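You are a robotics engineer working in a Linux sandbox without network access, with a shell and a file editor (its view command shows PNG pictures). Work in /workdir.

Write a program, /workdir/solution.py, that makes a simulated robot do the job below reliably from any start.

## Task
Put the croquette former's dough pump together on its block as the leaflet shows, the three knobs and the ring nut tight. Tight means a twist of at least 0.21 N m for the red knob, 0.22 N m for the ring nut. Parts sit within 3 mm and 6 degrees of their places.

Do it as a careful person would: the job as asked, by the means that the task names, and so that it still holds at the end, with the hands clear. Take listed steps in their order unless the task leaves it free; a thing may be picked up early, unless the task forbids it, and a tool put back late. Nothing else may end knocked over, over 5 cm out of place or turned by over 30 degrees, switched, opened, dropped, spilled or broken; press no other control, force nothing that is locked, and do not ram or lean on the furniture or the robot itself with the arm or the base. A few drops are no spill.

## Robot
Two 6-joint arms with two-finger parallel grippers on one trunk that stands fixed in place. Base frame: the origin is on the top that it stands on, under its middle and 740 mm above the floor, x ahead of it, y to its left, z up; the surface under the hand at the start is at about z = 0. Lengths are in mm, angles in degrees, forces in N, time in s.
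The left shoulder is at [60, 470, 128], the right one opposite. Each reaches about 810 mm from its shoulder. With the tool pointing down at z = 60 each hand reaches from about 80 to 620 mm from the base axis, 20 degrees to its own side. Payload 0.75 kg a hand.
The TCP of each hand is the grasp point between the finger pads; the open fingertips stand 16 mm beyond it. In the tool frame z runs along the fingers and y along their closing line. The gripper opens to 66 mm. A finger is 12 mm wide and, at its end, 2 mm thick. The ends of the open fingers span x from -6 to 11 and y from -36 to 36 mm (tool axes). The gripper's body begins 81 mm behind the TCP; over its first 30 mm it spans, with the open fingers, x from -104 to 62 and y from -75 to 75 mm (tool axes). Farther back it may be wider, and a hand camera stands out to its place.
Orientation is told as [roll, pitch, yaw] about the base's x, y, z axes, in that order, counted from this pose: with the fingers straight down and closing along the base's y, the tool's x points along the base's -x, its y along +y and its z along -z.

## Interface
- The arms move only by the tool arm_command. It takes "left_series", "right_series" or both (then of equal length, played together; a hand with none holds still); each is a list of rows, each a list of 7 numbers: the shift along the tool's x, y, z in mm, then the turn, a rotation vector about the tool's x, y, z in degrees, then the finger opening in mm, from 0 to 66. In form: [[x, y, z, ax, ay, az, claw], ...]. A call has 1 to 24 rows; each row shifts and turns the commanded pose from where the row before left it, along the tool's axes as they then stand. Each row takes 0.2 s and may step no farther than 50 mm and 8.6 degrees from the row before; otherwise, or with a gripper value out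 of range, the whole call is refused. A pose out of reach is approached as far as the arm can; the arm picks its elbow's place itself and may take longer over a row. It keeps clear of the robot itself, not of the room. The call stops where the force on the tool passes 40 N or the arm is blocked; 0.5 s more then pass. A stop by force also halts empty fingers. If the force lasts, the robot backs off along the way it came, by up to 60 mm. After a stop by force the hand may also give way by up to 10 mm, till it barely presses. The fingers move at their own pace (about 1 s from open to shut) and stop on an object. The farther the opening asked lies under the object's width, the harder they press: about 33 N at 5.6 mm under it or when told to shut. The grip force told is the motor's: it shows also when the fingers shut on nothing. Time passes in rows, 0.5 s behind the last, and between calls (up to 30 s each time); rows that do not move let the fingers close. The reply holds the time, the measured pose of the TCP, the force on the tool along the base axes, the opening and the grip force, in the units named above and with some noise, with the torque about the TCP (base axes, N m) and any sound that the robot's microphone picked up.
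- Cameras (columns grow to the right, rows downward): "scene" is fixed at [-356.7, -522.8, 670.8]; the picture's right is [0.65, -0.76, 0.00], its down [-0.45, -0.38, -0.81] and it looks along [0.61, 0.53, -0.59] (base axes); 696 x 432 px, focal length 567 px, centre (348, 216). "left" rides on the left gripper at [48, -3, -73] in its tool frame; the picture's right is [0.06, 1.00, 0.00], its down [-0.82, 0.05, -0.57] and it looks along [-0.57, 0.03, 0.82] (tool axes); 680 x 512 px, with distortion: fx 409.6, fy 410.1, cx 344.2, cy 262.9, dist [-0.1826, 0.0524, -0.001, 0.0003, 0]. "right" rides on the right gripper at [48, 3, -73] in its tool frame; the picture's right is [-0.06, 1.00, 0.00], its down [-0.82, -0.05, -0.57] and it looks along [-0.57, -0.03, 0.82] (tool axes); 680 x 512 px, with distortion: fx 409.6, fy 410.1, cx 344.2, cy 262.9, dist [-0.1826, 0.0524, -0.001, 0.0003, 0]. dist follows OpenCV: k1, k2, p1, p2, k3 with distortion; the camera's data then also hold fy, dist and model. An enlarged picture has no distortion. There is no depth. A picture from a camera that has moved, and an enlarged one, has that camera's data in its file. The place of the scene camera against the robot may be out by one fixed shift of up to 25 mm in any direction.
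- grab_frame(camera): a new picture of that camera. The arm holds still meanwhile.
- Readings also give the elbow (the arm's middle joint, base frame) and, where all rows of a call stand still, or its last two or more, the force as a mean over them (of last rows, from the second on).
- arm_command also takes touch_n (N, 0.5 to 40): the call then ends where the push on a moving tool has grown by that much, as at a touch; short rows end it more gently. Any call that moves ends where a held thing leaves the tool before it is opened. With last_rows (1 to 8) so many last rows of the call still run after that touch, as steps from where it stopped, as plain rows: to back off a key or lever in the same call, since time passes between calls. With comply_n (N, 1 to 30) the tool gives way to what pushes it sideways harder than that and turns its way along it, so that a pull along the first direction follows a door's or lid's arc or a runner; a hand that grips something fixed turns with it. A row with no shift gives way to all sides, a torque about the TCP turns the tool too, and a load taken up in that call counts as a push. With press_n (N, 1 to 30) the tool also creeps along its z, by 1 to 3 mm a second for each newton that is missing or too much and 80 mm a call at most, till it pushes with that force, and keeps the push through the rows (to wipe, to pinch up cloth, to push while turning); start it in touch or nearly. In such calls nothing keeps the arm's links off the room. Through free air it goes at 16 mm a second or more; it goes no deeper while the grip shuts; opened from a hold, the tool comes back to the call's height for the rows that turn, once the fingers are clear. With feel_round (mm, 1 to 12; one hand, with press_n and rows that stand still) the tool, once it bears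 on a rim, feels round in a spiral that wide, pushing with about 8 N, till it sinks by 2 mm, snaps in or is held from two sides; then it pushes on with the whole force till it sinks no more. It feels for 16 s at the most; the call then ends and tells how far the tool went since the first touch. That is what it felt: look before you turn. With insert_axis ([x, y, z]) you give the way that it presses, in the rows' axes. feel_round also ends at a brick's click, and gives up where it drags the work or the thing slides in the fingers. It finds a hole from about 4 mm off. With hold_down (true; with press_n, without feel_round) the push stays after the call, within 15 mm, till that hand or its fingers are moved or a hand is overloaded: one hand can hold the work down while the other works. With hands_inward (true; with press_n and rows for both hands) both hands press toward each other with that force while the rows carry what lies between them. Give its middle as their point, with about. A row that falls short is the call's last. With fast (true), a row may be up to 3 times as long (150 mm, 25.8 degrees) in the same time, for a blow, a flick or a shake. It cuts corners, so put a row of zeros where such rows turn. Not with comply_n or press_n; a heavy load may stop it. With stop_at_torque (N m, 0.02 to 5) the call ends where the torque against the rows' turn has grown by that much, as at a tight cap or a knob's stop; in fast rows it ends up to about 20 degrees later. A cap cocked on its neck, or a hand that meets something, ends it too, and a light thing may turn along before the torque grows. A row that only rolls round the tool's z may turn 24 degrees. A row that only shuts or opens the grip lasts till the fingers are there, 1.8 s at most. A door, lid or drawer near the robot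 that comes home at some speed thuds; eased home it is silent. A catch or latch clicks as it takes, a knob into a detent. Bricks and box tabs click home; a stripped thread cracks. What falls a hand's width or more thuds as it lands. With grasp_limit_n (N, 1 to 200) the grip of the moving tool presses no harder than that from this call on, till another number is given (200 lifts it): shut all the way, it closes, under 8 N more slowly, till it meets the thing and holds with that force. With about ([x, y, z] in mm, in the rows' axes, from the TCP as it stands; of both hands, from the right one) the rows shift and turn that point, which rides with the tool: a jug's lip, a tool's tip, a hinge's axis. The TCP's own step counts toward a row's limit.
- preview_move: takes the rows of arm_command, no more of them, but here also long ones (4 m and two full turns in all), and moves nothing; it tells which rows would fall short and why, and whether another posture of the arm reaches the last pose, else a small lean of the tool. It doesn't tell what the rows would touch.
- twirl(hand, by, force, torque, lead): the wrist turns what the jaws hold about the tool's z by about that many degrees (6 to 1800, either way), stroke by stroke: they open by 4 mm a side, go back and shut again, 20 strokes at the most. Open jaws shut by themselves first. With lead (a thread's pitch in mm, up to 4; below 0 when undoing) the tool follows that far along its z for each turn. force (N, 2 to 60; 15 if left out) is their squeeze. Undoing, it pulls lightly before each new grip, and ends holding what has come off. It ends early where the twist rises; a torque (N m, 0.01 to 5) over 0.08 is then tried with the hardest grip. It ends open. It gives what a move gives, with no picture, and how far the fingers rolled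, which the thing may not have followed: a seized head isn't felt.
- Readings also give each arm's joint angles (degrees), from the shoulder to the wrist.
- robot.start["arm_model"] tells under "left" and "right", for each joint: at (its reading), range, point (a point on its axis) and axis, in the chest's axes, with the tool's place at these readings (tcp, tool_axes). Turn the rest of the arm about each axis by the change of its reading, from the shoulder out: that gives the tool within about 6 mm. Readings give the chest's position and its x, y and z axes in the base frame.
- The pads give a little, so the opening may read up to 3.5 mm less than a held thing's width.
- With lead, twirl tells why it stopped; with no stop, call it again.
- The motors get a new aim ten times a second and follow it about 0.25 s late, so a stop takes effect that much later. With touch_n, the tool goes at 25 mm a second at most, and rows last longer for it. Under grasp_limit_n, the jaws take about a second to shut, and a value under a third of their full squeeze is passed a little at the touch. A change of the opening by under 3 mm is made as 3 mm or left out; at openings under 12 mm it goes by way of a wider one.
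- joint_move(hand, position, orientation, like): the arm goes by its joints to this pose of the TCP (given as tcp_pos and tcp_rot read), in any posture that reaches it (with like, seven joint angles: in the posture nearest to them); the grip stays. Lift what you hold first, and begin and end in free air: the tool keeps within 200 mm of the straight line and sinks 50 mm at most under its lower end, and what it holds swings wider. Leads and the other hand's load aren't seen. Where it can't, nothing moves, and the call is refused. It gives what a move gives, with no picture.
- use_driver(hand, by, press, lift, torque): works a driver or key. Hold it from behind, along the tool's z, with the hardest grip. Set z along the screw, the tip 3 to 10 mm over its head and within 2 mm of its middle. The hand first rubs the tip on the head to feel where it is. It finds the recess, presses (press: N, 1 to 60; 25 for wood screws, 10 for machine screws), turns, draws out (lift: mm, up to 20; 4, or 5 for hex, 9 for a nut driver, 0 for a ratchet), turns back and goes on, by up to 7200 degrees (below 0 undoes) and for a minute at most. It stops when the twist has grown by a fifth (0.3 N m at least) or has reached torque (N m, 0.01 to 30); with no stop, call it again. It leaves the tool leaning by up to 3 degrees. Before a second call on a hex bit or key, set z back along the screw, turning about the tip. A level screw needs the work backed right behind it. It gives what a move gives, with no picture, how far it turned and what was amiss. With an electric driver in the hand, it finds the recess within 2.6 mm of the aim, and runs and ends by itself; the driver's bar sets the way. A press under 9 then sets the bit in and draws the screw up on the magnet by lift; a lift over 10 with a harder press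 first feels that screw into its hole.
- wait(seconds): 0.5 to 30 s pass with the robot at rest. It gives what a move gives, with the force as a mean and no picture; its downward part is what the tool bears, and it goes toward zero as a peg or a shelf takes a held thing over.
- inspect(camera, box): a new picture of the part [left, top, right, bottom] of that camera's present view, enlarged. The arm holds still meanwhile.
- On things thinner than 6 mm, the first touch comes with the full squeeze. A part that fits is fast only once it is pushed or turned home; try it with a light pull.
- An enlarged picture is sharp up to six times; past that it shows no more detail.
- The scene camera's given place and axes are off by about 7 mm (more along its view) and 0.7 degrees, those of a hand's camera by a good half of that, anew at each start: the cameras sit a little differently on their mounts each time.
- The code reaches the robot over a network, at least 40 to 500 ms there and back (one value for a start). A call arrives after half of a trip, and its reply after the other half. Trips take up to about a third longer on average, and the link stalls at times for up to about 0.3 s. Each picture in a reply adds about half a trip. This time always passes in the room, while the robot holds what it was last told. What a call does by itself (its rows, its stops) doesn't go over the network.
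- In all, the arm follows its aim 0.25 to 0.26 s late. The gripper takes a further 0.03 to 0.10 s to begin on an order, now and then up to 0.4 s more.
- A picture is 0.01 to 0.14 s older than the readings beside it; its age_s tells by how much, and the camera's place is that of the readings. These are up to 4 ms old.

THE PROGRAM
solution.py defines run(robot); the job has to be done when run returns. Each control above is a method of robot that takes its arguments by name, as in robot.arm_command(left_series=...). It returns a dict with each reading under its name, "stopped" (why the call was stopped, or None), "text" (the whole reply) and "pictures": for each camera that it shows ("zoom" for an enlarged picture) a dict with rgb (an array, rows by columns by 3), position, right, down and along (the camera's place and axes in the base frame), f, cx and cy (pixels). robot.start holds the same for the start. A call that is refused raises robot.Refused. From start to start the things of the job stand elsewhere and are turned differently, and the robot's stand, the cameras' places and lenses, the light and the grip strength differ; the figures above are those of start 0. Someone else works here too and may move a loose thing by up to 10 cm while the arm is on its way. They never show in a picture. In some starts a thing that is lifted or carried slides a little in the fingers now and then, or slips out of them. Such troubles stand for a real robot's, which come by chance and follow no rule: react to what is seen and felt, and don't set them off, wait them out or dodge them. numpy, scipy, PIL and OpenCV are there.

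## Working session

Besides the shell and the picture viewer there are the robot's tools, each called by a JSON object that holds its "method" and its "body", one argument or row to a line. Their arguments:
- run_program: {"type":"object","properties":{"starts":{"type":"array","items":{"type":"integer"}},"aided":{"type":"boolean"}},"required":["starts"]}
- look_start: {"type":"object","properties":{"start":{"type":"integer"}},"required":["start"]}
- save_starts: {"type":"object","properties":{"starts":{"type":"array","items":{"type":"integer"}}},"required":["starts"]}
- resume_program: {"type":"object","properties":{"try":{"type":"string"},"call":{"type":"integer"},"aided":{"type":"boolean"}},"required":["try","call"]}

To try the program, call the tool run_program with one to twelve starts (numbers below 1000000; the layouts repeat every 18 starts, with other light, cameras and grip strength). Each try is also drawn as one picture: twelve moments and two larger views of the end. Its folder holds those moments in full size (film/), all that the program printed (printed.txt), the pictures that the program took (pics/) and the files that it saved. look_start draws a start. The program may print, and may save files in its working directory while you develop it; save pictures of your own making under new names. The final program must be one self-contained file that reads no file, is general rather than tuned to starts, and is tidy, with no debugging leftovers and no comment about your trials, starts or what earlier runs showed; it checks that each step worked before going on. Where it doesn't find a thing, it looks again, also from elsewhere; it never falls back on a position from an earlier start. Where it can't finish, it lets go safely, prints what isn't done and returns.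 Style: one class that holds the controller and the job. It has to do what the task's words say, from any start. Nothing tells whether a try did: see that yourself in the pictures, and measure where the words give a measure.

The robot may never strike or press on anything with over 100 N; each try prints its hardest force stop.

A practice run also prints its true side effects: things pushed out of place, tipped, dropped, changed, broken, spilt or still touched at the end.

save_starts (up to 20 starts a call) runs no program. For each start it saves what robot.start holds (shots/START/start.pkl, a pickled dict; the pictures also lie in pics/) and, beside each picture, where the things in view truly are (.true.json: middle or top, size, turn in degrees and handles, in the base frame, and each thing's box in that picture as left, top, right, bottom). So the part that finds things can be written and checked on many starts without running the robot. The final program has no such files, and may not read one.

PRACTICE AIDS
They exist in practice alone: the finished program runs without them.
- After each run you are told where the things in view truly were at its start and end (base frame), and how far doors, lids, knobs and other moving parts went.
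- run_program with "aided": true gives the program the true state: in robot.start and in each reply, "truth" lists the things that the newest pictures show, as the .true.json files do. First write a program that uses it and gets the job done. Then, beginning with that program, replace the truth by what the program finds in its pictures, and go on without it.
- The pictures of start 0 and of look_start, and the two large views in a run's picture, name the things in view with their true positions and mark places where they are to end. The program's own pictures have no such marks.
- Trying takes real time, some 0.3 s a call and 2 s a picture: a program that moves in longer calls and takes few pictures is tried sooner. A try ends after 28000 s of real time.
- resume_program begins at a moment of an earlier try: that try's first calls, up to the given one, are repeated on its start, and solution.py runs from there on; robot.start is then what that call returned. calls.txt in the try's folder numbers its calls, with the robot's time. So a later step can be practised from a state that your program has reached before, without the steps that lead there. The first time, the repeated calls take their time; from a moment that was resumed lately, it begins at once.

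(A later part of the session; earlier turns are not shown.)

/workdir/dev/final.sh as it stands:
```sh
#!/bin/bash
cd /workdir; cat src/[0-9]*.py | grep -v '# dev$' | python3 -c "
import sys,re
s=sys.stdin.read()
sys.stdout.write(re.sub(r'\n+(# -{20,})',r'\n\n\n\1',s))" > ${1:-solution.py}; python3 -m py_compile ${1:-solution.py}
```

```bash
cd /workdir && bash dev/final.sh /tmp/final_check.py && wc -l /tmp/final_check.py && sed -n 1,420p /tmp/final_check.py
```

```text
1767 /tmp/final_check.py
"""Puts the croquette former's dough pump together with two arms and their hand cameras.

Lengths are in mm and angles in degrees. A pose is a 4 x 4 matrix. The motors' readings are
only roughly where the hands are, so each arm is calibrated against the pump block, and every
grasp and insertion is aimed by fitting edge models of the parts to a fresh picture. Each part is
looked at once it is in the pump. One that has been moved or has slipped is sought again and,
if it has fallen over, stood up.
"""
from collections import namedtuple
from functools import lru_cache, partial
from itertools import islice, product
from types import SimpleNamespace

import cv2
import numpy as np
from numpy.linalg import inv, norm
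from scipy.optimize import least_squares
from scipy.spatial.transform import Rotation


# ---------------------------------------------------------------- poses

FINGERS_DOWN = np.diag([-1.0, 1.0, -1.0])


def pose(position=(0, 0, 0), rotation=np.eye(3)):
    matrix = np.eye(4)
    matrix[:3, :3], matrix[:3, 3] = rotation, position
    return matrix


def turn(vector):
    """The rotation matrix of a rotation vector."""
    return cv2.Rodrigues(np.radians(np.asarray(vector, float)))[0]


def turn_of(rotation):
    """The rotation vector of a rotation matrix."""
    return Rotation.from_matrix(rotation[:3, :3]).as_rotvec(degrees=True)


def upright(position, yaw=0.0):
    return pose(position, turn((0, 0, yaw)))


def hand_pose(position, yaw, pitch=0.0):
    """A tool pose with the fingers down; the hand camera looks toward the yaw."""
    return pose(position, turn((0, 0, yaw)) @ turn((0, pitch, 0)) @ FINGERS_DOWN)


def yaw_of(frame):
    return np.degrees(np.arctan2(-frame[0, 1], frame[1, 1]))


def tilt_of(frame):
    return np.degrees(np.arccos(np.clip(frame[2, 2], -1, 1)))


def is_tipped(frame):
    return tilt_of(frame) > 20


def lean_of(frame, yaw):
    """How far a tipped frame's z axis leans over toward the yaw, in whole degrees."""
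    ahead, _, up = turn((0, 0, -yaw)) @ frame[:3, 2]
    return round(np.degrees(np.arctan2(ahead, up))) if is_tipped(frame) else 0


def wrap(angle, period=360.0):
    return (angle + period / 2) % period - period / 2


def whole(angle, period):
    """The nearest multiple of a period, if there is one."""
    return angle - wrap(angle, period) if period else angle


def apply(frame, points):
    return np.asarray(points, float) @ frame[:3, :3].T + frame[:3, 3]


def nudged(frame, step):
    """The frame shifted by step[:3] and turned about its origin by step[3:], in outer axes."""
    return pose(frame[:3, 3] + step[:3], turn(step[3:]) @ frame[:3, :3])


def step_between(start, end):
    return np.r_[end[:3, 3] - start[:3, 3], turn_of(end[:3, :3] @ start[:3, :3].T)]


def lifted(frame, height):
    return pose(frame[:3, 3] + (0, 0, height), frame[:3, :3])


def spun(frame, angle):
    """The frame turned about the vertical through its origin."""
    return nudged(frame, np.r_[0, 0, 0, 0, 0, angle])


def levelled(frame, rest):
    """The frame with the height and the tilt of another."""
    return spun(pose((*frame[:2, 3], rest[2, 3]), rest[:3, :3]), yaw_of(frame) - yaw_of(rest))


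# ---------------------------------------------------------------- shapes

CELL = 0.25


def circle(radius, centre=(0, 0), corners=48):
    angle = np.arange(corners) * 2 * np.pi / corners
    return np.c_[np.cos(angle), np.sin(angle)] * radius + centre


def lobed(radius, depth, lobes):
    points = circle(1.0, corners=12 * lobes)
    return points * (radius - depth * np.cos(np.arange(12 * lobes) * np.pi / 6))[:, None]


def rectangle(x0, x1, y0, y1):
    return np.array([(x0, y0), (x1, y0), (x1, y1), (x0, y1)], float)


def hull(*outlines):
    return cv2.convexHull(np.vstack(outlines).astype(np.float32))[:, 0].astype(float)


def ring(outline, z):
    return np.c_[outline, np.full(len(outline), float(z))]


def prism(outline, *heights):
    return [ring(outline, z) for z in heights]


def lathe(*profile, centre=(0, 0)):
    return [ring(circle(radius, centre), z) for radius, z in profile]


def along_lines(starts, ends, spacing):
    """Evenly spaced points on a chain of straight lines, each with the line's direction."""
    lengths = norm(ends - starts, axis=1) + 1e-9
    reached = np.cumsum(lengths)
    count = max(2, int(round(reached[-1] / spacing)))
    at = (np.arange(count) + 0.5) * reached[-1] / count
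    line = np.searchsorted(reached, at)
    direction = (ends - starts)[line] / lengths[line, None]
    return np.c_[ends[line] - direction * (reached[line] - at)[:, None], direction]


def solid(bodies, holes=(), extras=(), hollows=(), spacing=1.5, plain=()):
    """An edge model from stacks of rings: bodies, holes cut from above, extras on top, hollows below.

    The rings of a stack rise; its rims are edges, apart from those listed in plain.
    """
    stacks = [*bodies, *holes, *extras, *hollows]
    corners = np.vstack([r for stack in stacks for r in stack])
    origin = corners[:, :2].min(0) - 2
    size = ((corners[:, :2].max(0) + 2 - origin) / CELL).astype(int)

    def layer(stack, blank, order):
        heights = np.full(size, blank, np.float32)
        levels = [low + (high - low) * part for low, high in zip(stack, stack[1:])
                  for part in np.linspace(0, 1, 9)]
        for level in levels[::order]:
            cells = np.round((level[:, 1::-1] - origin[::-1]) / CELL * 16).astype(np.int32)
            cv2.fillPoly(heights, [cells], float(level[0, 2]), shift=4)
        return heights

    top = np.min([np.max([layer(stack, 0, 1) for stack in bodies], 0),
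                  *(layer(stack, 1e3, -1) for stack in holes)], 0)
    top = np.max([top, *(layer(stack, 0, 1) for stack in extras)], 0)
    bottom = np.max([np.min([layer(stack, 1e3, -1) for stack in bodies], 0),
                     *(layer(stack, 0, 1) for stack in hollows)], 0)
    rims = np.vstack([along_lines(r, np.roll(r, -1, 0), spacing) for stack in stacks
                      for r in stack if not any(r is other for other in plain)])
    shape = SimpleNamespace(origin=origin, spacing=spacing, corners=corners, height=corners[:, 2].max(),
                            relief=np.dstack([cv2.dilate(bottom, None), cv2.erode(top, None)]),
                            walls=[w for stack in (*bodies, *extras) for w in zip(stack, stack[1:])])
    across = np.c_[rims[:, 4], -rims[:, 3], np.zeros(len(rims))]
    sides = [relief_at(shape, rims[:, :3] + side * across) for side in (-0.8, 0.8)]
    shape.rims = rims[np.abs(sides[0] - sides[1]).max(1) > 0.2]
    return shape


def relief_at(shape, points):
    """The heights of a shape's underside and top at these points."""
    cell = np.round((points[..., :2] - shape.origin) / CELL).astype(int)
    cell = np.clip(cell, 0, np.array(shape.relief.shape[:2]) - 1)
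    return shape.relief[cell[..., 0], cell[..., 1]]


def edges_seen(shape, eye):
    """The rims and outlines of a shape that an eye in its frame sees: points and directions."""
    edges = [shape.rims]
    for low, high in shape.walls:
        normal = np.cross(np.roll(low, -1, 0) - low, high - low)
        facing = np.einsum('ij,ij->i', normal, eye - low) > 0
        if high[0, 2] - low[0, 2] > 2 * shape.spacing:
            edges += [along_lines(low[i:i + 1], high[i:i + 1], shape.spacing)
                      for i in np.flatnonzero(facing != np.roll(facing, 1))]
    edges = np.vstack(edges)
    ray = eye - edges[:, :3]
    ray /= norm(ray, axis=1)[:, None]
    path = edges[:, None, :3] + ray[:, None] * np.arange(1.0, 1.6 * max(shape.height, 24), 0.7)[:, None]
    bottom, top = np.moveaxis(relief_at(shape, path), 2, 0)
    return edges[((path[..., 2] >= top) | (path[..., 2] <= bottom)).all(1)]


# ---------------------------------------------------------------- the pump, in its block's frame

BORES = np.array([(0, -20.5), (0, 20.5)])
STUDS = np.array([(50.0, 0.0), (-48.0, 68.0), (-48.0, -68.0)])
INLET, OUTLET = np.array([-48.0, 0.0]), np.array([38.0, -75.0])
POCKET_Z, BLOCK_Z, STUD_Z, OUTLET_Z = 20.0, 38.0, 55.0, 64.0
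PUMP_OUTLINE = hull(*(circle(17, stud) for stud in STUDS), [(-74.1, 0), (21.5, 49.4), (21.5, -49.4)])
HOLDER_HOLES = np.array([(-30.0, 0.0, 4.0), (30.0, 0.0, 4.0)])
FULL_GRIP = 200


def block_shape():
    plate = prism(rectangle(-83.7, 75.9, -104.7, 104.7), 0, 3.2)
    body = prism(PUMP_OUTLINE, 3.2, BLOCK_Z)
    lug = prism(hull(circle(21, OUTLET), [(0, -55.6), (34, -31)]), 3.2, BLOCK_Z)
    pockets = [prism(circle(25.8, bore), POCKET_Z, BLOCK_Z) for bore in BORES]
    pockets.append(prism(rectangle(-54.2, 32, -6.15, 6.15), POCKET_Z, BLOCK_Z))
    bores = [prism(circle(5.25, bore), 4, POCKET_Z) for bore in BORES]
    studs = [lathe((4, BLOCK_Z), (4, STUD_Z - 1), (3, STUD_Z), centre=stud) for stud in STUDS]
    outlet = lathe((18.65, BLOCK_Z), (18.65, OUTLET_Z), centre=OUTLET)
    mouth = lathe((13.4, OUTLET_Z - 18), (13.4, OUTLET_Z - 1), (14.4, OUTLET_Z), centre=OUTLET)
    plain = [stack[0] for stack in (plate, body, lug, mouth, *pockets, *bores, *studs)]
    return solid([plate, body, lug, outlet], [*pockets, *bores, mouth], studs, spacing=2.0,
                 plain=plain + [mouth[1], *(stud[1] for stud in studs)])


def holder_shape():
    return solid([prism(rectangle(-55, 55, -22.5, 22.5), 0, 20)], spacing=2.0)


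def shaft_shape(sunk):
    foot = [(5, sunk)] if sunk else [(3.7, 0), (5, 1.3)]
    return solid([lathe(*foot, (5, 45.7), (3.7, 47))], spacing=0.7)


def gear_shape():
    def teeth(shrink):
        flank = [(14.45, 3.6 - shrink), (19.7, 3.2 - shrink), (24.25 - shrink, 1.35 - shrink / 2)]
        tooth = np.array([*((x, -y) for x, y in flank), *flank[::-1], (13.75, 5.7)])
        return np.vstack([tooth @ turn((0, 0, 45 * k + 22.5))[:2, :2].T for k in range(8)])

    wheel = [ring(teeth(0), 0), ring(teeth(0), 16), ring(teeth(1), 17.5)]
    return solid([wheel, lathe((11, 17.5), (11, 32))], [lathe((5.4, 0), (5.4, 31), (6.4, 32))], spacing=1.0)


def cover_shape():
    holes = [*(circle(11.8, bore) for bore in BORES), *(circle(4.7, stud) for stud in STUDS)]
    holes = [prism(hole - INLET, 0, 8) for hole in holes] + [lathe((11.9, 0), (11.9, 34))]
    return solid([prism(PUMP_OUTLINE - INLET, 0, 8), lathe((13.9, 8), (13.9, 34))], holes, spacing=2.0,
                 plain=[hole[0] for hole in holes])


def knob_shape():
    head = [ring(lobed(radius, depth, 6), z)
            for radius, depth, z in ((8.9, 0, 8.3), (14.75, 1.1, 10.5), (14.75, 1.1, 21.3), (13.4, 1.1, 23))]
    neck, bore = lathe((8.9, 0), (8.9, 3), (8.9, 8.3)), lathe((4.4, 0), (4.4, 12))
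    return solid([neck, head], hollows=[bore], spacing=1.0, plain=[neck[2], bore[1]])


def tube_shape(sunk):
    pipe = lathe((4.95, max(5, sunk)), (4.95, 46.6), (3.7, 48))
    if sunk:
        return solid([pipe], [lathe((3.3, sunk), (3.3, 48))], spacing=0.8, plain=pipe[:1])
    return solid([lathe((12.9, 0), (12.9, 5)), pipe], [lathe((3.3, 0), (3.3, 48))], spacing=1.0)


def seal_shape(squash=(1, 1, 1)):
    wall, hole = lathe((12.65, 0), (12.65, 5)), lathe((5.85, 1), (5.85, 4), (6.7, 5))
    return solid([[rim * squash for rim in wall]], [[rim * squash for rim in hole]], spacing=0.8)


def nozzle_shape():
    return solid([lathe((12.8, 0), (12.8, 6)), lathe((18.1, 6), (18.1, 9)),
                  lathe((12.1, 9), (12.1, 25.8), (9.6, 36))], [lathe((7, 0), (7, 36))], spacing=1.0)


def nut_shape():
    return solid([lathe((23.55, 0), (23.55, 15), (22.6, 16))], [lathe((12.9, 12), (12.9, 16))],
                 hollows=[lathe((19, 0), (19, 12))], spacing=1.2)


def leaflet_face(across, height):
    """Points on the leaning leaflet, in a frame at the middle of its foot with x away from the reader."""
    across, height = np.broadcast_arrays(across, height)
    return np.stack([0.5 * height, across, height], -1).reshape(-1, 3)


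def part_kind(name, shape, colour=None, count=1, period=0, sure=0.47, rests=(), width=0.0, tips=0.0,
              contact=0.0, squeeze=FULL_GRIP, pitch=0.0, turns=0, tight=0.0, showing=None, held=None):
    """What there is to know of a kind of part.

    It looks the same after a turn by period, counts as found from a score of sure on, and may
    come to lie at the tilts in rests when it falls. The fingers take it where it is width wide,
    with their tips that high over its foot and contact of their length on it. A threaded part has
    a pitch, runs down in about so many turns and is tight from that twist on. showing is what can
    be seen of it when it stands in a bore, held its shape between the fingers.
    """
    return SimpleNamespace(name=name, shape=shape, colour=colour, count=count, period=period, sure=sure,
                           rests=rests, width=width, tips=tips, contact=contact, squeeze=squeeze,
                           pitch=pitch, turns=turns, tight=tight, showing=showing or shape,
                           held=held or shape, off_centre=0.0 if pitch else 2.5,
                           radius=norm(shape.corners[:, :2], axis=1).max())


def new_part(kind, frame, hole=None):
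    """A part in the room: hole is its place in the shaft block, home its place in the pump."""
    return SimpleNamespace(kind=kind, frame=frame, hole=hole, grip=None, origin=None, home=None,
                           tried=[], turned=0.0, done=False)


def underside(kind, frame):
    return apply(frame, kind.shape.corners)[:, 2].min()


def resting(kind, tilt, spin=0.0):
    """The pose of a part on the table at the origin, with its top tipped toward x by that much."""
    frame = pose(rotation=turn((0, tilt, 0)) @ turn((0, 0, spin)))
    return lifted(frame, -underside(kind, frame))


def rests_of(kind, tilt):
    """The poses at the origin, as far as they look different, in which a part rests at a tilt."""
    yaws = np.arange(0, 360, 8) if tilt % 180 else np.arange(0, kind.period or 1, 280 / kind.radius)
    spins = {0, kind.period / 2} if tilt % 180 else {0}
    return [spun(resting(kind, tilt, spin), yaw) for spin in spins for yaw in yaws]


BLOCK = block_shape()
LYING_SHAFT = solid([prism(rectangle(0, 47, -5, 5), 0, 5)], [prism(rectangle(0, 47, -2, 2), 4, 5)])
HOLDER = part_kind('shaft block', holder_shape(), 'warm', period=180, sure=0.58)
SHAFT = part_kind('shaft', shaft_shape(0), count=2, rests=(90,), width=10, tips=27, contact=18,
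                  showing=shaft_shape(16))
GEAR = part_kind('gear', gear_shape(), 'white', 2, period=45, rests=(90, 126, 180), width=22, tips=20,
                 contact=12)
COVER = part_kind('cover', cover_shape(), period=360, sure=0.58, width=28, tips=12, contact=20)
KNOB = part_kind('knob', knob_shape(), 'red', 3, period=60, rests=(59, 90, 180), width=30, tips=8,
                 contact=16, pitch=1.25, turns=6, tight=0.21)
TUBE = part_kind('filling tube', tube_shape(0), 'warm', rests=(101,), width=10, tips=27, contact=18,
                 showing=tube_shape(18))
SEAL = part_kind('seal', seal_shape(), 'blue', width=25, tips=0.5, contact=4, squeeze=6,
                 held=seal_shape((1.02, 0.93, 1)))
NOZZLE = part_kind('nozzle', nozzle_shape(), 'white', rests=(48, 108, 180), width=24, tips=14, contact=12)
NUT = part_kind('ring nut', nut_shape(), 'warm', sure=0.58, rests=(90, 180), width=48, tips=3, contact=12,
                pitch=2.0, turns=3, tight=0.22)
ON_TABLE = (HOLDER, GEAR, COVER, KNOB, TUBE, SEAL, NOZZLE, NUT)

# The leaflet's steps: the part, where it goes, and the heights of its foot where it first meets
# the pump, where the fingers let it go and where it ends.
Step = namedtuple('Step', 'kind spots entry release final')
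STEPS = (Step(SHAFT, BORES, POCKET_Z, 4.0, 4.0),
         Step(GEAR, BORES, 51.0, POCKET_Z, POCKET_Z),
         Step(COVER, [INLET], STUD_Z, BLOCK_Z, BLOCK_Z),
         Step(KNOB, STUDS, STUD_Z, 53.5, 46.0),
         Step(TUBE, [OUTLET], OUTLET_Z, 46.0, 46.0),
         Step(SEAL, [OUTLET], 94.0, 65.0, 52.0),
         Step(NOZZLE, [OUTLET], 94.0, 57.0, 57.0),
         Step(NUT, [OUTLET], 94.0, 62.4, 56.0))


# ---------------------------------------------------------------- pictures

def project(view, points):
    """Pixels of points in the frame that view.camera is given in; far off if out of sight."""
    local = (points - view.camera[:3, 3]) @ view.camera[:3, :3]
    depth = np.maximum(local[..., 2], 1e-3)
    x, y = local[..., 0] / depth, local[..., 1] / depth
    r2 = np.minimum(x * x + y * y, 2.5)
    k1, k2, p1, p2, k3 = view.distortion
    gain = 1 + r2 * (k1 + r2 * (k2 + r2 * k3))
    bent = np.stack([x * gain + 2 * p1 * x * y + p2 * (r2 + 2 * x * x),
                     y * gain + 2 * p2 * x * y + p1 * (r2 + 2 * y * y)], -1)
    return np.clip(bent * view.focal + view.centre, -3000, 3000)


def on_level(view, pixels, z):
    """Where the sight lines through pixels meet the level at height z."""
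    flat = (np.asarray(pixels, float).reshape(-1, 1, 2) - view.centre) / view.focal
    flat = cv2.undistortPoints(flat, np.eye(3), view.distortion)[:, 0]
    ray = np.c_[flat, np.ones(len(flat))] @ view.camera[:3, :3].T
    eye = view.camera[:3, 3]
    return eye + ray * ((z - eye[2]) / np.minimum(ray[:, 2:], -1e-3))


def sample(image, pixels):
    """Image values at a two-dimensional array of pixels; zero outside the picture."""
    pixels = pixels.astype(np.float32)
    return cv2.remap(image, pixels[..., 0], pixels[..., 1], cv2.INTER_LINEAR)


def edge_pixels(view, shape, frame, free):
    """The shape's edges that show in the free part of the picture, with pixels and normals."""
    edges = edges_seen(shape, apply(inv(frame), view.camera[:3, 3]))
    pixels = project(view, apply(frame, edges[:, :3]))
    run = project(view, apply(frame, edges[:, :3] + edges[:, 3:])) - pixels
    length = norm(run, axis=1)
    keep = (sample(free, pixels[None])[0] > 0.99) & (length > 0.3 * np.median(length))
    normals = np.c_[-run[keep, 1], run[keep, 0]] / length[keep, None]
    return edges[keep, :3], pixels[keep], normals


def nearest_edges(view, pixels, normals, reach):
    """How far along each normal a clear edge lies, and its contrast."""
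    offsets = np.arange(-reach - 1, reach + 1.01, 0.5)
    line = pixels[:, None] + offsets[:, None] * normals[:, None]
    beside = normals[:, None, ::-1] * (1.5, -1.5)
    profile = sum(sample(view.image, line + side * beside) for side in (-1, 0, 1)) / 3
    slope = norm(profile[:, 2:] - profile[:, :-2], axis=2)
    before, middle, after = slope[:, :-2], slope[:, 1:-1], slope[:, 2:]
    offsets = offsets[2:-2]
    peaks = middle * (middle > before) * (middle >= after)
    best = (np.sqrt(peaks) * np.exp(-(offsets / reach) ** 2)).argmax(1)
```

```bash
sed -n 420,860p /tmp/final_check.py
```

```text
    best = (np.sqrt(peaks) * np.exp(-(offsets / reach) ** 2)).argmax(1)
    at = np.arange(len(pixels)), best
    bend = np.minimum(before[at] - 2 * middle[at] + after[at], -1e-6)
    return offsets[best] + np.clip(0.25 * (before[at] - after[at]) / bend, -0.5, 0.5), peaks[at]


def fit_shape(view, shape, start, doubt, reaches=(8, 5, 3, 2, 2), free=None, expected=None):
    """Moves a shape from the pose start till its edges lie on the picture's.

    doubt holds how far the pose may be from expected: along and about the outer axes.
    """
    free = view.free if free is None else free
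    expected = start if expected is None else expected
    prior = np.diag(1 / np.asarray(doubt, float) ** 2)
    fit = SimpleNamespace(frame=start, support=0.0, count=0, information=prior)
    for reach in reaches:
        points, pixels, normals = edge_pixels(view, shape, fit.frame, free)
        if len(points) < 12:
            return SimpleNamespace(frame=start, support=0.0, count=0, information=prior)
        offsets, contrast = nearest_edges(view, pixels, normals, reach)
        found = pixels + normals * offsets[:, None]
        trust = np.clip(contrast / view.grain - 1, 0, 3) / 3

        def misfit(frame):
            return np.einsum('ij,ij->i', project(view, apply(frame, points)) - found, normals)

        for _ in range(3):
            error = misfit(fit.frame)
            slopes = np.stack([misfit(nudged(fit.frame, step)) - error for step in 0.01 * np.eye(6)], 1) / 0.01
            weight = trust / (1 + (error / (0.3 * reach)) ** 2) / max(1.0, 0.5 * reach) ** 2
            fit.information = slopes.T @ (slopes * weight[:, None])
            pull = slopes.T @ (weight * error) + prior @ step_between(expected, fit.frame)
            fit.frame = nudged(fit.frame, -np.linalg.solve(fit.information + prior, pull))
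        agree = (np.abs(misfit(fit.frame)) < 1.0) & (trust > 0.3)
        fit.support, fit.count = agree.mean(), int(agree.sum())
    return fit


def edge_field(image, grain, blur):
    """Edge directions as doubled angles, so that light and dark sides count alike."""
    gx, gy = (cv2.Sobel(image, -1, *order, scale=1 / 8) for order in ((1, 0), (0, 1)))
    field = np.dstack([(gx * gx - gy * gy).sum(2), 2 * (gx * gy).sum(2)])
    field /= norm(field, axis=2, keepdims=True) + (2 * grain) ** 2
    return cv2.GaussianBlur(field, (0, 0), blur)


def doubled(normals):
    return np.c_[normals[:, 0] ** 2 - normals[:, 1] ** 2, 2 * normals[:, 0] * normals[:, 1]]


def edge_pattern(pixels, normals, size):
    pattern = np.zeros((*size, 2), np.float32)
    np.add.at(pattern, tuple(np.round(pixels[:, ::-1]).astype(int).T), doubled(normals))
    return pattern


def search_level(view, shape, z, area, yaws, cell=2.0):
    """Likely poses of a shape whose rims at height z lie somewhere in an area of the table."""
    rims = shape.rims[np.abs(shape.rims[:, 2] - z) < 0.1]
    half = int(norm(rims[:, :2], axis=1).max() / cell) + 2
    xs, ys = (np.arange(low - half * cell, high + half * cell, cell) for low, high in area)
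    grid = np.dstack([*np.meshgrid(xs, ys), np.full((len(ys), len(xs)), z)])
    pixels = project(view, grid)
    top = sample(cv2.GaussianBlur(view.image, (0, 0), 0.8), pixels)
    usable = cv2.erode(sample(view.free, pixels), np.ones((5, 5), np.uint8))
    field = edge_field(top, view.grain, 1.2) * usable[..., None]
    found = []
    for yaw in yaws:
        spin = turn((0, 0, yaw))[:2, :2]
        pattern = edge_pattern(rims[:, :2] @ spin.T / cell + half, (rims[:, 4:2:-1] * (1, -1)) @ spin.T,
                               (2 * half + 1,) * 2)
        _, score, _, (column, row) = cv2.minMaxLoc(cv2.matchTemplate(field, pattern, cv2.TM_CCORR))
        found.append((score, upright((xs[column + half], ys[row + half], 0), yaw)))
    return [frame for _, frame in sorted(found, key=lambda entry: -entry[0])]


def seen_from(view, frame):
    """The same view with its camera given in another frame."""
    return SimpleNamespace(**{**vars(view), 'camera': inv(frame) @ view.camera})


def without(free, outlines, margin):
    """The free part of a picture less these outlines and a margin round them."""
    hidden = np.zeros(free.shape, np.uint8)
    for outline in outlines:
        corners = [np.round(outline).astype(np.int32)]
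        cv2.polylines(cv2.fillPoly(hidden, corners, 1), corners, True, 1, 2 * margin + 1)
    return free * (1 - hidden)


def outlines_of(view, shape, frame):
    """Outlines in the picture that together cover a shape."""
    return [hull(project(view, apply(frame, np.vstack(wall)))) for wall in shape.walls]


# ---------------------------------------------------------------- finding things

WORK_AREA = np.array([(-70.0, 680.0), (-635.0, 635.0)])
ON_LEVEL = (6, 6, 0.7, 0.2, 0.2, 10)
SURE_MATCH = 0.38


def area_mask(view, area):
    """The pixels that look at an area of the table."""
    rows, columns = view.free.shape
    spots = on_level(view, np.mgrid[2:columns:4, 2:rows:4].T.reshape(-1, 2), 10.0)[:, :2]
    inside = ((spots > area[:, 0]) & (spots < area[:, 1])).all(1).reshape(rows // 4, -1)
    return cv2.resize(inside.astype(np.float32), (columns, rows), interpolation=cv2.INTER_NEAREST)


def colour_masks(view, table):
    """Which pixels are red, blue, warm or white, judged against the table's own colour."""
    logs = 2 * np.log(view.image + 0.5)
    tones = np.dstack([logs[..., 0] - logs[..., 1], logs[..., 2] - logs[..., 1], logs.max(2)])
    known = tones[table > 0] if table.any() else tones.reshape(-1, 3)
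    dull = known[known[:, 2] <= np.percentile(known[:, 2], 70)]
    red, blue, light = np.moveaxis(tones - np.median(dull, axis=0), 2, 0)
    masks = {'red': (red > 0.3) & (blue > -0.4 * red), 'blue': (blue > 0.3) & (red < -0.05),
             'warm': (blue < -0.27) & (blue < -0.8 * red) & (red > -0.1),
             'white': (light > 0.48) & (np.abs(blue) < 0.3) & (np.abs(red) < 0.25)}
    return {name: np.uint8(mask & (table > 0)) for name, mask in masks.items()}


def colour_share(view, kind, frame):
    """How much of a part's outline at this pose is filled with its colour."""
    outline = 1 - without(np.ones_like(view.free), outlines_of(view, kind.shape, frame), 0)
    share = (colour_masks(view, view.free)[kind.colour] * outline).sum() / (outline.sum() + 1)
    return share


def overlap(first, second):
    """The share that two convex outlines have in common."""
    first, second = np.float32(first), np.float32(second)
    common = cv2.intersectConvexConvex(first, second)[0]
    return common / (cv2.contourArea(first) + cv2.contourArea(second) - common + 1e-6)


def patches_of(colours, name):
    """Outlines of the patches of a colour, also along with what glare or shade has given another."""
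    for mask, gap in ((colours[name], 3), (colours[name] | colours['white'] | colours['warm'], 5)):
        mask = cv2.morphologyEx(mask, cv2.MORPH_CLOSE, np.ones((gap, gap), np.uint8))
        for contour in cv2.findContours(mask, cv2.RETR_EXTERNAL, cv2.CHAIN_APPROX_SIMPLE)[0]:
            area, (left, top, width, height) = cv2.contourArea(contour), cv2.boundingRect(contour)
            if area > 25 and colours[name][top:top + height, left:left + width].sum() > 0.08 * area:
                yield hull(contour[:, 0])


def silhouette(view, shape, frame):
    return hull(project(view, apply(frame, shape.corners)))


def middle_of(outline):
    moments = cv2.moments(np.float32(outline))
    return np.array([moments['m10'], moments['m01']]) / (moments['m00'] + 1e-9)


def covering(view, shape, rests, patch):
    """Those of the resting poses that, moved onto a patch of the picture, cover it best."""
    spot, guesses = on_level(view, middle_of(patch), shape.height / 2)[0] * (1, 1, 0), []
    for rest in rests:
        seen_at = on_level(view, middle_of(silhouette(view, shape, pose(spot) @ rest)), shape.height / 2)[0]
        frame = pose((2 * spot - seen_at) * (1, 1, 0)) @ rest
        guesses.append((overlap(patch, silhouette(view, shape, frame)), frame))
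    best = max(share for share, _ in guesses)
    return [frame for share, frame in guesses if share > max(0.4, best - 0.15)]


def snap_to_edges(views, shape, starts, reach):
    """How well a shape meets the views' edges when slid by up to reach from the best start, and where."""
    shifts = np.mgrid[-reach:reach + 1, -reach:reach + 1, 0:1].reshape(3, -1).T
    best = 0.0, None
    for frame in starts:
        met, seen = np.zeros((2, len(shifts)))
        for view in views:
            points, _, normals = edge_pixels(view, shape, frame, np.ones_like(view.free))
            if len(points):
                field = sample(view.field, project(view, apply(frame, points) + shifts[:, None]))
                met += (field[..., :2] * doubled(normals)).sum((1, 2))
                seen += field[..., 2].sum(1)
        match = met / np.maximum(seen, 150)
        if match.max() > best[0]:
            best = match.max(), pose(shifts[match.argmax()]) @ frame
    return best


def spot_standing(view, kind):
    """Parts of a kind that may stand on the patches of its colour, with their certainty."""
    for patch in patches_of(view.colours, kind.colour):
        _, start = snap_to_edges([view], kind.shape, covering(view, kind.shape, rests_of(kind, 0), patch), 8)
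        if start is not None:
            fit = fit_shape(view, kind.shape, start, ON_LEVEL, (4, 3, 2, 2))
            score = fit.support * overlap(patch, silhouette(view, kind.shape, fit.frame))
            yield score / kind.sure, new_part(kind, levelled(fit.frame, start))


def spot_cover(view):
    """The clear cover has no colour of its own, so it is found by its outline."""
    for start in search_level(view, COVER.shape, 8.0, WORK_AREA, range(-180, 180, 6), 3.0)[:2]:
        fit = fit_shape(view, COVER.shape, start, ON_LEVEL, (10, 7, 5, 3, 2))
        yield fit.support * min(1.0, fit.count / 200) / COVER.sure, new_part(COVER, levelled(fit.frame, start))


def spot_fallen(views, kind):
    """A part that has fallen may rest in several ways, which takes all views together to tell apart."""
    rests = [rest for tilt in (0, *kind.rests) for rest in rests_of(kind, tilt)]
    for view in views:
        for patch in patches_of(view.colours, kind.colour):
            match, frame = snap_to_edges(views, kind.shape, covering(view, kind.shape, rests, patch), 4)
            if frame is not None:
                yield match / SURE_MATCH, new_part(kind, frame)


def spot_shafts(views, holder, around):
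    """A stray shaft mirrors what is round it, so it is sought by its edges: in, on and off its block."""
    top = HOLDER.shape.height
    guesses = [(SHAFT.showing, holder @ pose(hole), 1, hole) for hole in HOLDER_HOLES]
    for hole, tilt, yaw in product(HOLDER_HOLES, (25, 40, 55), range(0, 360, 10)):
        leaning = pose((*hole[:2], top - 3), turn((0, 0, yaw)) @ turn((0, tilt, 0)))
        guesses.append((SHAFT.shape, holder @ leaning, 3, None))
    guesses += [(SHAFT.shape, holder @ pose((x, 0, top)), 22, None) for x in (-36, 0, 36)]
    guesses += [(SHAFT.shape, pose((*(around[:2] + step), 0)), 22, None)
                for step in np.mgrid[-88:89:44, -88:89:44].reshape(2, -1).T]
    for view, (level, area) in product(views, ((0, WORK_AREA), (top, holder[:2, 3:] + (-80, 80)))):
        lying = search_level(seen_from(view, pose((0, 0, level))), LYING_SHAFT, 5.0, area, range(0, 180, 5), 1.5)
        guesses += [(SHAFT.shape, lifted(frame, level) @ resting(SHAFT, 90), 4, None) for frame in lying[:12]]
    for shape, start, reach, hole in guesses:
        match, frame = snap_to_edges(views, shape, [start], reach)
        if frame is not None:
            middle = apply(inv(holder) @ frame, (0, 0, SHAFT.shape.height / 2))
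            if (np.abs(middle[:2]) < HOLDER.shape.corners[:, :2].max(0)).all() == (underside(SHAFT, frame) > 1):
                yield match / SURE_MATCH, new_part(SHAFT, frame, hole)


def same_spot(part, other):
    """Whether two sightings are too close together to be of two parts."""
    first, second = (apply(one.frame, (0, 0, one.kind.shape.height / 2))[:2] for one in (part, other))
    if part.kind is SHAFT and other.kind is HOLDER:
        return False
    return norm(first - second) < max(22, 0.8 * part.kind.radius * (other.kind is part.kind))


def find_leaflet(views):
    """The frame at the middle of the leaflet's foot: where paper borders on table in the views."""
    across, heights = np.linspace(-200, 200, 17), np.arange(10, 70, 10)[:, None]
    paper = np.r_[leaflet_face(across, 7), leaflet_face([-202, 202], heights)]
    beside = np.r_[leaflet_face(across, 0) - (8, 0, 0), leaflet_face([-218, 218], heights)]
    spots = np.mgrid[440:660:5, -260:300:8, 0:1].reshape(3, -1).T[:, None]
    masks = [cv2.blur(colour_masks(view, area_mask(view, WORK_AREA) * view.free)['white'] * view.free, (5, 5))
             for view in views]
    found = []
    for yaw in np.arange(-18, 19, 2.5):
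        spin, score = turn((0, 0, yaw)), 0
        for view, mask in zip(views, masks):
            inner, outer = (project(view, spots + points @ spin.T) for points in (paper, beside))
            score = score + ((sample(mask, inner) - sample(mask, outer)) * sample(view.free, outer)).sum(1)
        found.append((score.max(), upright(spots[score.argmax(), 0], yaw)))
    score, frame = max(found, key=lambda entry: entry[0])
    return frame if score > 8 else None


# ---------------------------------------------------------------- arms

JOINTS = [0, 1, 3, 4, 5, 6]
WAIST_LIMIT = 75.0
FINGERTIPS = 16.0
FINGER_ENDS = [(-1, 0, FINGERTIPS - 1), (8.6, 0, FINGERTIPS)]
BODY_CORNERS = [(-104, -75, -95), (-104, 75, -95), (63, -75, -84), (63, 75, -84), (60, 0, -65)]


def read_pose(reply, hand):
    angles = Rotation.from_euler('xyz', reply[f'{hand}_tcp_rot'], degrees=True)
    return pose(reply[f'{hand}_tcp_pos'], angles.as_matrix() @ FINGERS_DOWN)


def rows_through(tools):
    """The shifts and turns, in the tool's own axes, that lead from each pose to the next."""
    return [step_between(np.eye(4), inv(before) @ after) for before, after in zip(tools, tools[1:])]


def picture_pose(picture):
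    axes = np.c_[picture['right'], picture['down'], picture['along']]
    return pose(picture['position'], Rotation.from_matrix(axes).as_matrix())


def arm_chain(start, hand):
    """The joint axes and the tool of an arm at its first readings, in the base frame."""
    model = start['arm_model'][hand]
    chest = np.round(start['chest position'])
    points, axes = np.array(model['point'])[JOINTS] + chest, np.array(model['axis'])[JOINTS]
    tool = pose(model['tcp'] + chest, Rotation.from_matrix(np.transpose(model['tool_axes'])).as_matrix())
    return SimpleNamespace(at=np.array(model['at'])[JOINTS], limits=np.array(model['range'])[JOINTS],
                           points=points, axes=axes / norm(axes, axis=1)[:, None], tool=tool,
                           shoulder=points[1], wrist=apply(inv(tool), points[4]),
                           clockwise=np.sign(axes[5] @ tool[:3, 2]),
                           upper_arm=norm(points[2] - points[1]), forearm=norm(points[4] - points[2]))


def forward(chain, angles):
    """The tool's pose at these joint angles, and the joints' points and axes."""
    frame, points, axes = np.eye(4), [], []
    for point, axis, angle in zip(chain.points, chain.axes, angles - chain.at):
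        points.append(apply(frame, point))
        axes.append(frame[:3, :3] @ axis)
        spin = turn(axis * angle)
        frame = frame @ pose(point - spin @ point, spin)
    return frame @ chain.tool, np.array(points), np.array(axes)


def sag_and_play(chain, angles):
    """How far the joints' aims lie off their readings under the arm's weight, and by friction."""
    _, (_, shoulder, elbow, _, wrist, _), _ = forward(chain, angles)
    lever = (elbow - shoulder)[:2] @ (wrist - shoulder)[:2] / norm((wrist - shoulder)[:2]) / 300
    return (np.array([0, -0.55 - 0.9 * lever, -0.5, 0, 0, 0]),
            np.array([0.26, 0.4 + 0.46 * lever, 0.37, 0.08, 0.05, 0.22]))


def solve_angles(chain, goal, angles):
    """The joint angles near these that put the tool at the goal, or None."""
    angles = np.array(angles, float)
    for _ in range(40):
        tool, points, axes = forward(chain, angles)
        slopes = np.r_[np.radians(np.cross(axes, tool[:3, 3] - points).T), axes.T]
        step = np.linalg.lstsq(slopes, step_between(tool, goal), rcond=None)[0]
        angles += step * min(1.0, 12 / (np.abs(step).max() + 1e-9))
        if np.abs(step).max() < 0.01:
            return angles
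    return None


def bearing_of(chain, point):
    return np.degrees(np.arctan2(point[1] - chain.shoulder[1], point[0] - chain.shoulder[0]))


def spare_reach(chain, tool):
    """How much farther the wrist could go: away from the shoulder, and round toward the trunk."""
    wrist = apply(tool, chain.wrist)
    swing = np.radians(WAIST_LIMIT - abs(bearing_of(chain, wrist)))
    offset = wrist - chain.shoulder
    return np.array([chain.upper_arm + chain.forearm - norm(offset), swing * norm(offset[:2])])


def wrist_is_easy(chain, tool):
    """Whether the fingers point well below the line of the forearm, without being bent too far back."""
    wrist = apply(tool, chain.wrist)
    line, unswing = wrist - chain.shoulder, turn((0, 0, -bearing_of(chain, wrist)))
    cosine = (chain.forearm ** 2 + line @ line - chain.upper_arm ** 2) / (2 * chain.forearm * norm(line))
    rise = np.arcsin(line[2] / norm(line)) - np.arccos(np.clip(cosine, -1, 1))
    along, _, up = turn((0, np.degrees(rise), 0)) @ unswing @ tool[:3, 2]
    return up < -0.2 and along > -0.53


def within_reach(chain, tool, spare=6.0):
    """The pose, leant as far as it takes to bring the wrist into its range."""
    bearing = bearing_of(chain, tool[:3, 3])
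    for _ in range(90):
        outward, sideways = spare_reach(chain, tool) < spare
        if not outward and not sideways:
            break
        lean = turn((0, 0, bearing)) @ (0.5 * sideways * np.sign(bearing), -0.5 * outward, 0)
        tool = nudged(tool, np.r_[0, 0, 0, lean])
    return tool


def to_polar(chain, tool):
    """The wrist's bearing and distance from the arm's base, then the tool's height, yaw and lean."""
    wrist = apply(tool, chain.wrist)
    bearing = bearing_of(chain, wrist)
    rotation = turn((0, 0, -bearing)) @ tool[:3, :3] @ FINGERS_DOWN
    axis = np.array([-rotation[1, 2], rotation[0, 2], 0])
    lean = axis / (norm(axis) + 1e-12) * np.degrees(np.arctan2(norm(axis), rotation[2, 2]))
    return np.r_[bearing, norm((wrist - chain.shoulder)[:2]), tool[2, 3],
                 yaw_of(turn(-lean) @ rotation), lean[:2]]


def from_polar(chain, polar):
    bearing, distance, height, yaw, *lean = polar
    rotation = turn((*lean, 0)) @ turn((0, 0, yaw)) @ FINGERS_DOWN
    hand = pose((*((distance, 0) - (rotation @ chain.wrist)[:2]), height), rotation)
    return upright((*chain.shoulder[:2], 0), bearing) @ hand


def sweep(chain, start, goal, stride):
    """Poses on the way round the arm's base from start to goal, slowing toward the end."""
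    first, last = to_polar(chain, start), to_polar(chain, goal)
    change = last - first
    length = max(norm([np.radians(change[0]) * max(first[1], last[1]), *change[1:3]]),
                 6 * norm([change[0] + change[3], *change[4:]]))
    count = int(length / stride) + 1
    weights = np.r_[0.6, np.ones(count - 1), 0.5, 0.2] if length > 4 else np.ones(count)
    parts = np.cumsum(weights) / weights.sum()
    return [within_reach(chain, from_polar(chain, first + change * part), (2, -6)) for part in parts]


def grasp_pose(kind, frame, yaw, pitch):
    """The tool pose that has a part between the pads."""
    pad = np.array([kind.off_centre + 2 * abs(np.sin(np.radians(pitch))), 0, FINGERTIPS - kind.contact / 2])
    tool = hand_pose((0, 0, 0), yaw, pitch)
    lowest = apply(tool, FINGER_ENDS)[:, 2].min()
    x, y, z = apply(frame, (0, 0, kind.tips + kind.contact / 2)) - apply(tool, pad)
    z = max(z, underside(kind, frame) + 0.5 - lowest) if is_tipped(frame) else frame[2, 3] + kind.tips - lowest
    return pose((x, y, z), tool[:3, :3])


def grasp_yaws(part):
    """A part on its side is taken across its axis, any other from every side."""
    if is_tipped(part.frame) and tilt_of(part.frame) < 170:
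        return wrap(np.degrees(np.arctan2(part.frame[1, 2], part.frame[0, 2])) + np.array([0, 180]))
    return range(-180, 180, 15)


def hand_clearance(tool, opening, points):
    """The least distance of the fingers, camera and gripper body from these points and the table."""
    def box(*gaps):
        return (norm(np.maximum(gaps, 0), axis=0) + np.minimum(np.max(gaps, axis=0), 0)).min()

    x, y, z = apply(inv(tool), points).T
    beside, back = np.abs(y) - opening / 2, np.clip(FINGERTIPS - z, 0, 70)
    thickness = np.where(back < 40, 2 + 0.45 * back, 42)
    return min(box(np.abs(x - 3) - 7 - 0.2 * back, np.maximum(-beside, beside - thickness), z - FINGERTIPS),
               box(np.abs(x - 50) - 25, np.abs(y) - 25, z + 55),
               box(np.abs(x + 21) - 83, np.abs(y) - 75, z + 81),
               apply(tool, BODY_CORNERS)[:, 2].min() - 3)


def load_clearance(shape, frame, points):
    """The least distance of a carried part from these points."""
    local, sides = apply(inv(frame), points), circle(1.0, corners=16).T
    outside = (local[:, :2] @ sides - (shape.corners[:, :2] @ sides).max(0)).max(1)
    return np.maximum(outside, np.abs(local[:, 2] - shape.height / 2) - shape.height / 2).min()


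def finger_shadow(opening, side):
    """The outline of a finger and its carriage as the hand camera sees it, in the tool's frame."""
    corners = np.array([(8.6, 0, 15.5), (8.6, 2, 15.5), (18.5, 20, -30), (18.5, 110, -30), (-30, 110, -51),
                        (-30, 0, -51), (-13.5, 0, -51), (-0.8, 0, 14.5)])
    corners = (corners + (0, opening / 2, 0)) * (1, side, 1)
    return along_lines(corners, np.roll(corners, -1, 0), 2.0)[:, :3]


# ---------------------------------------------------------------- the robot at work
```

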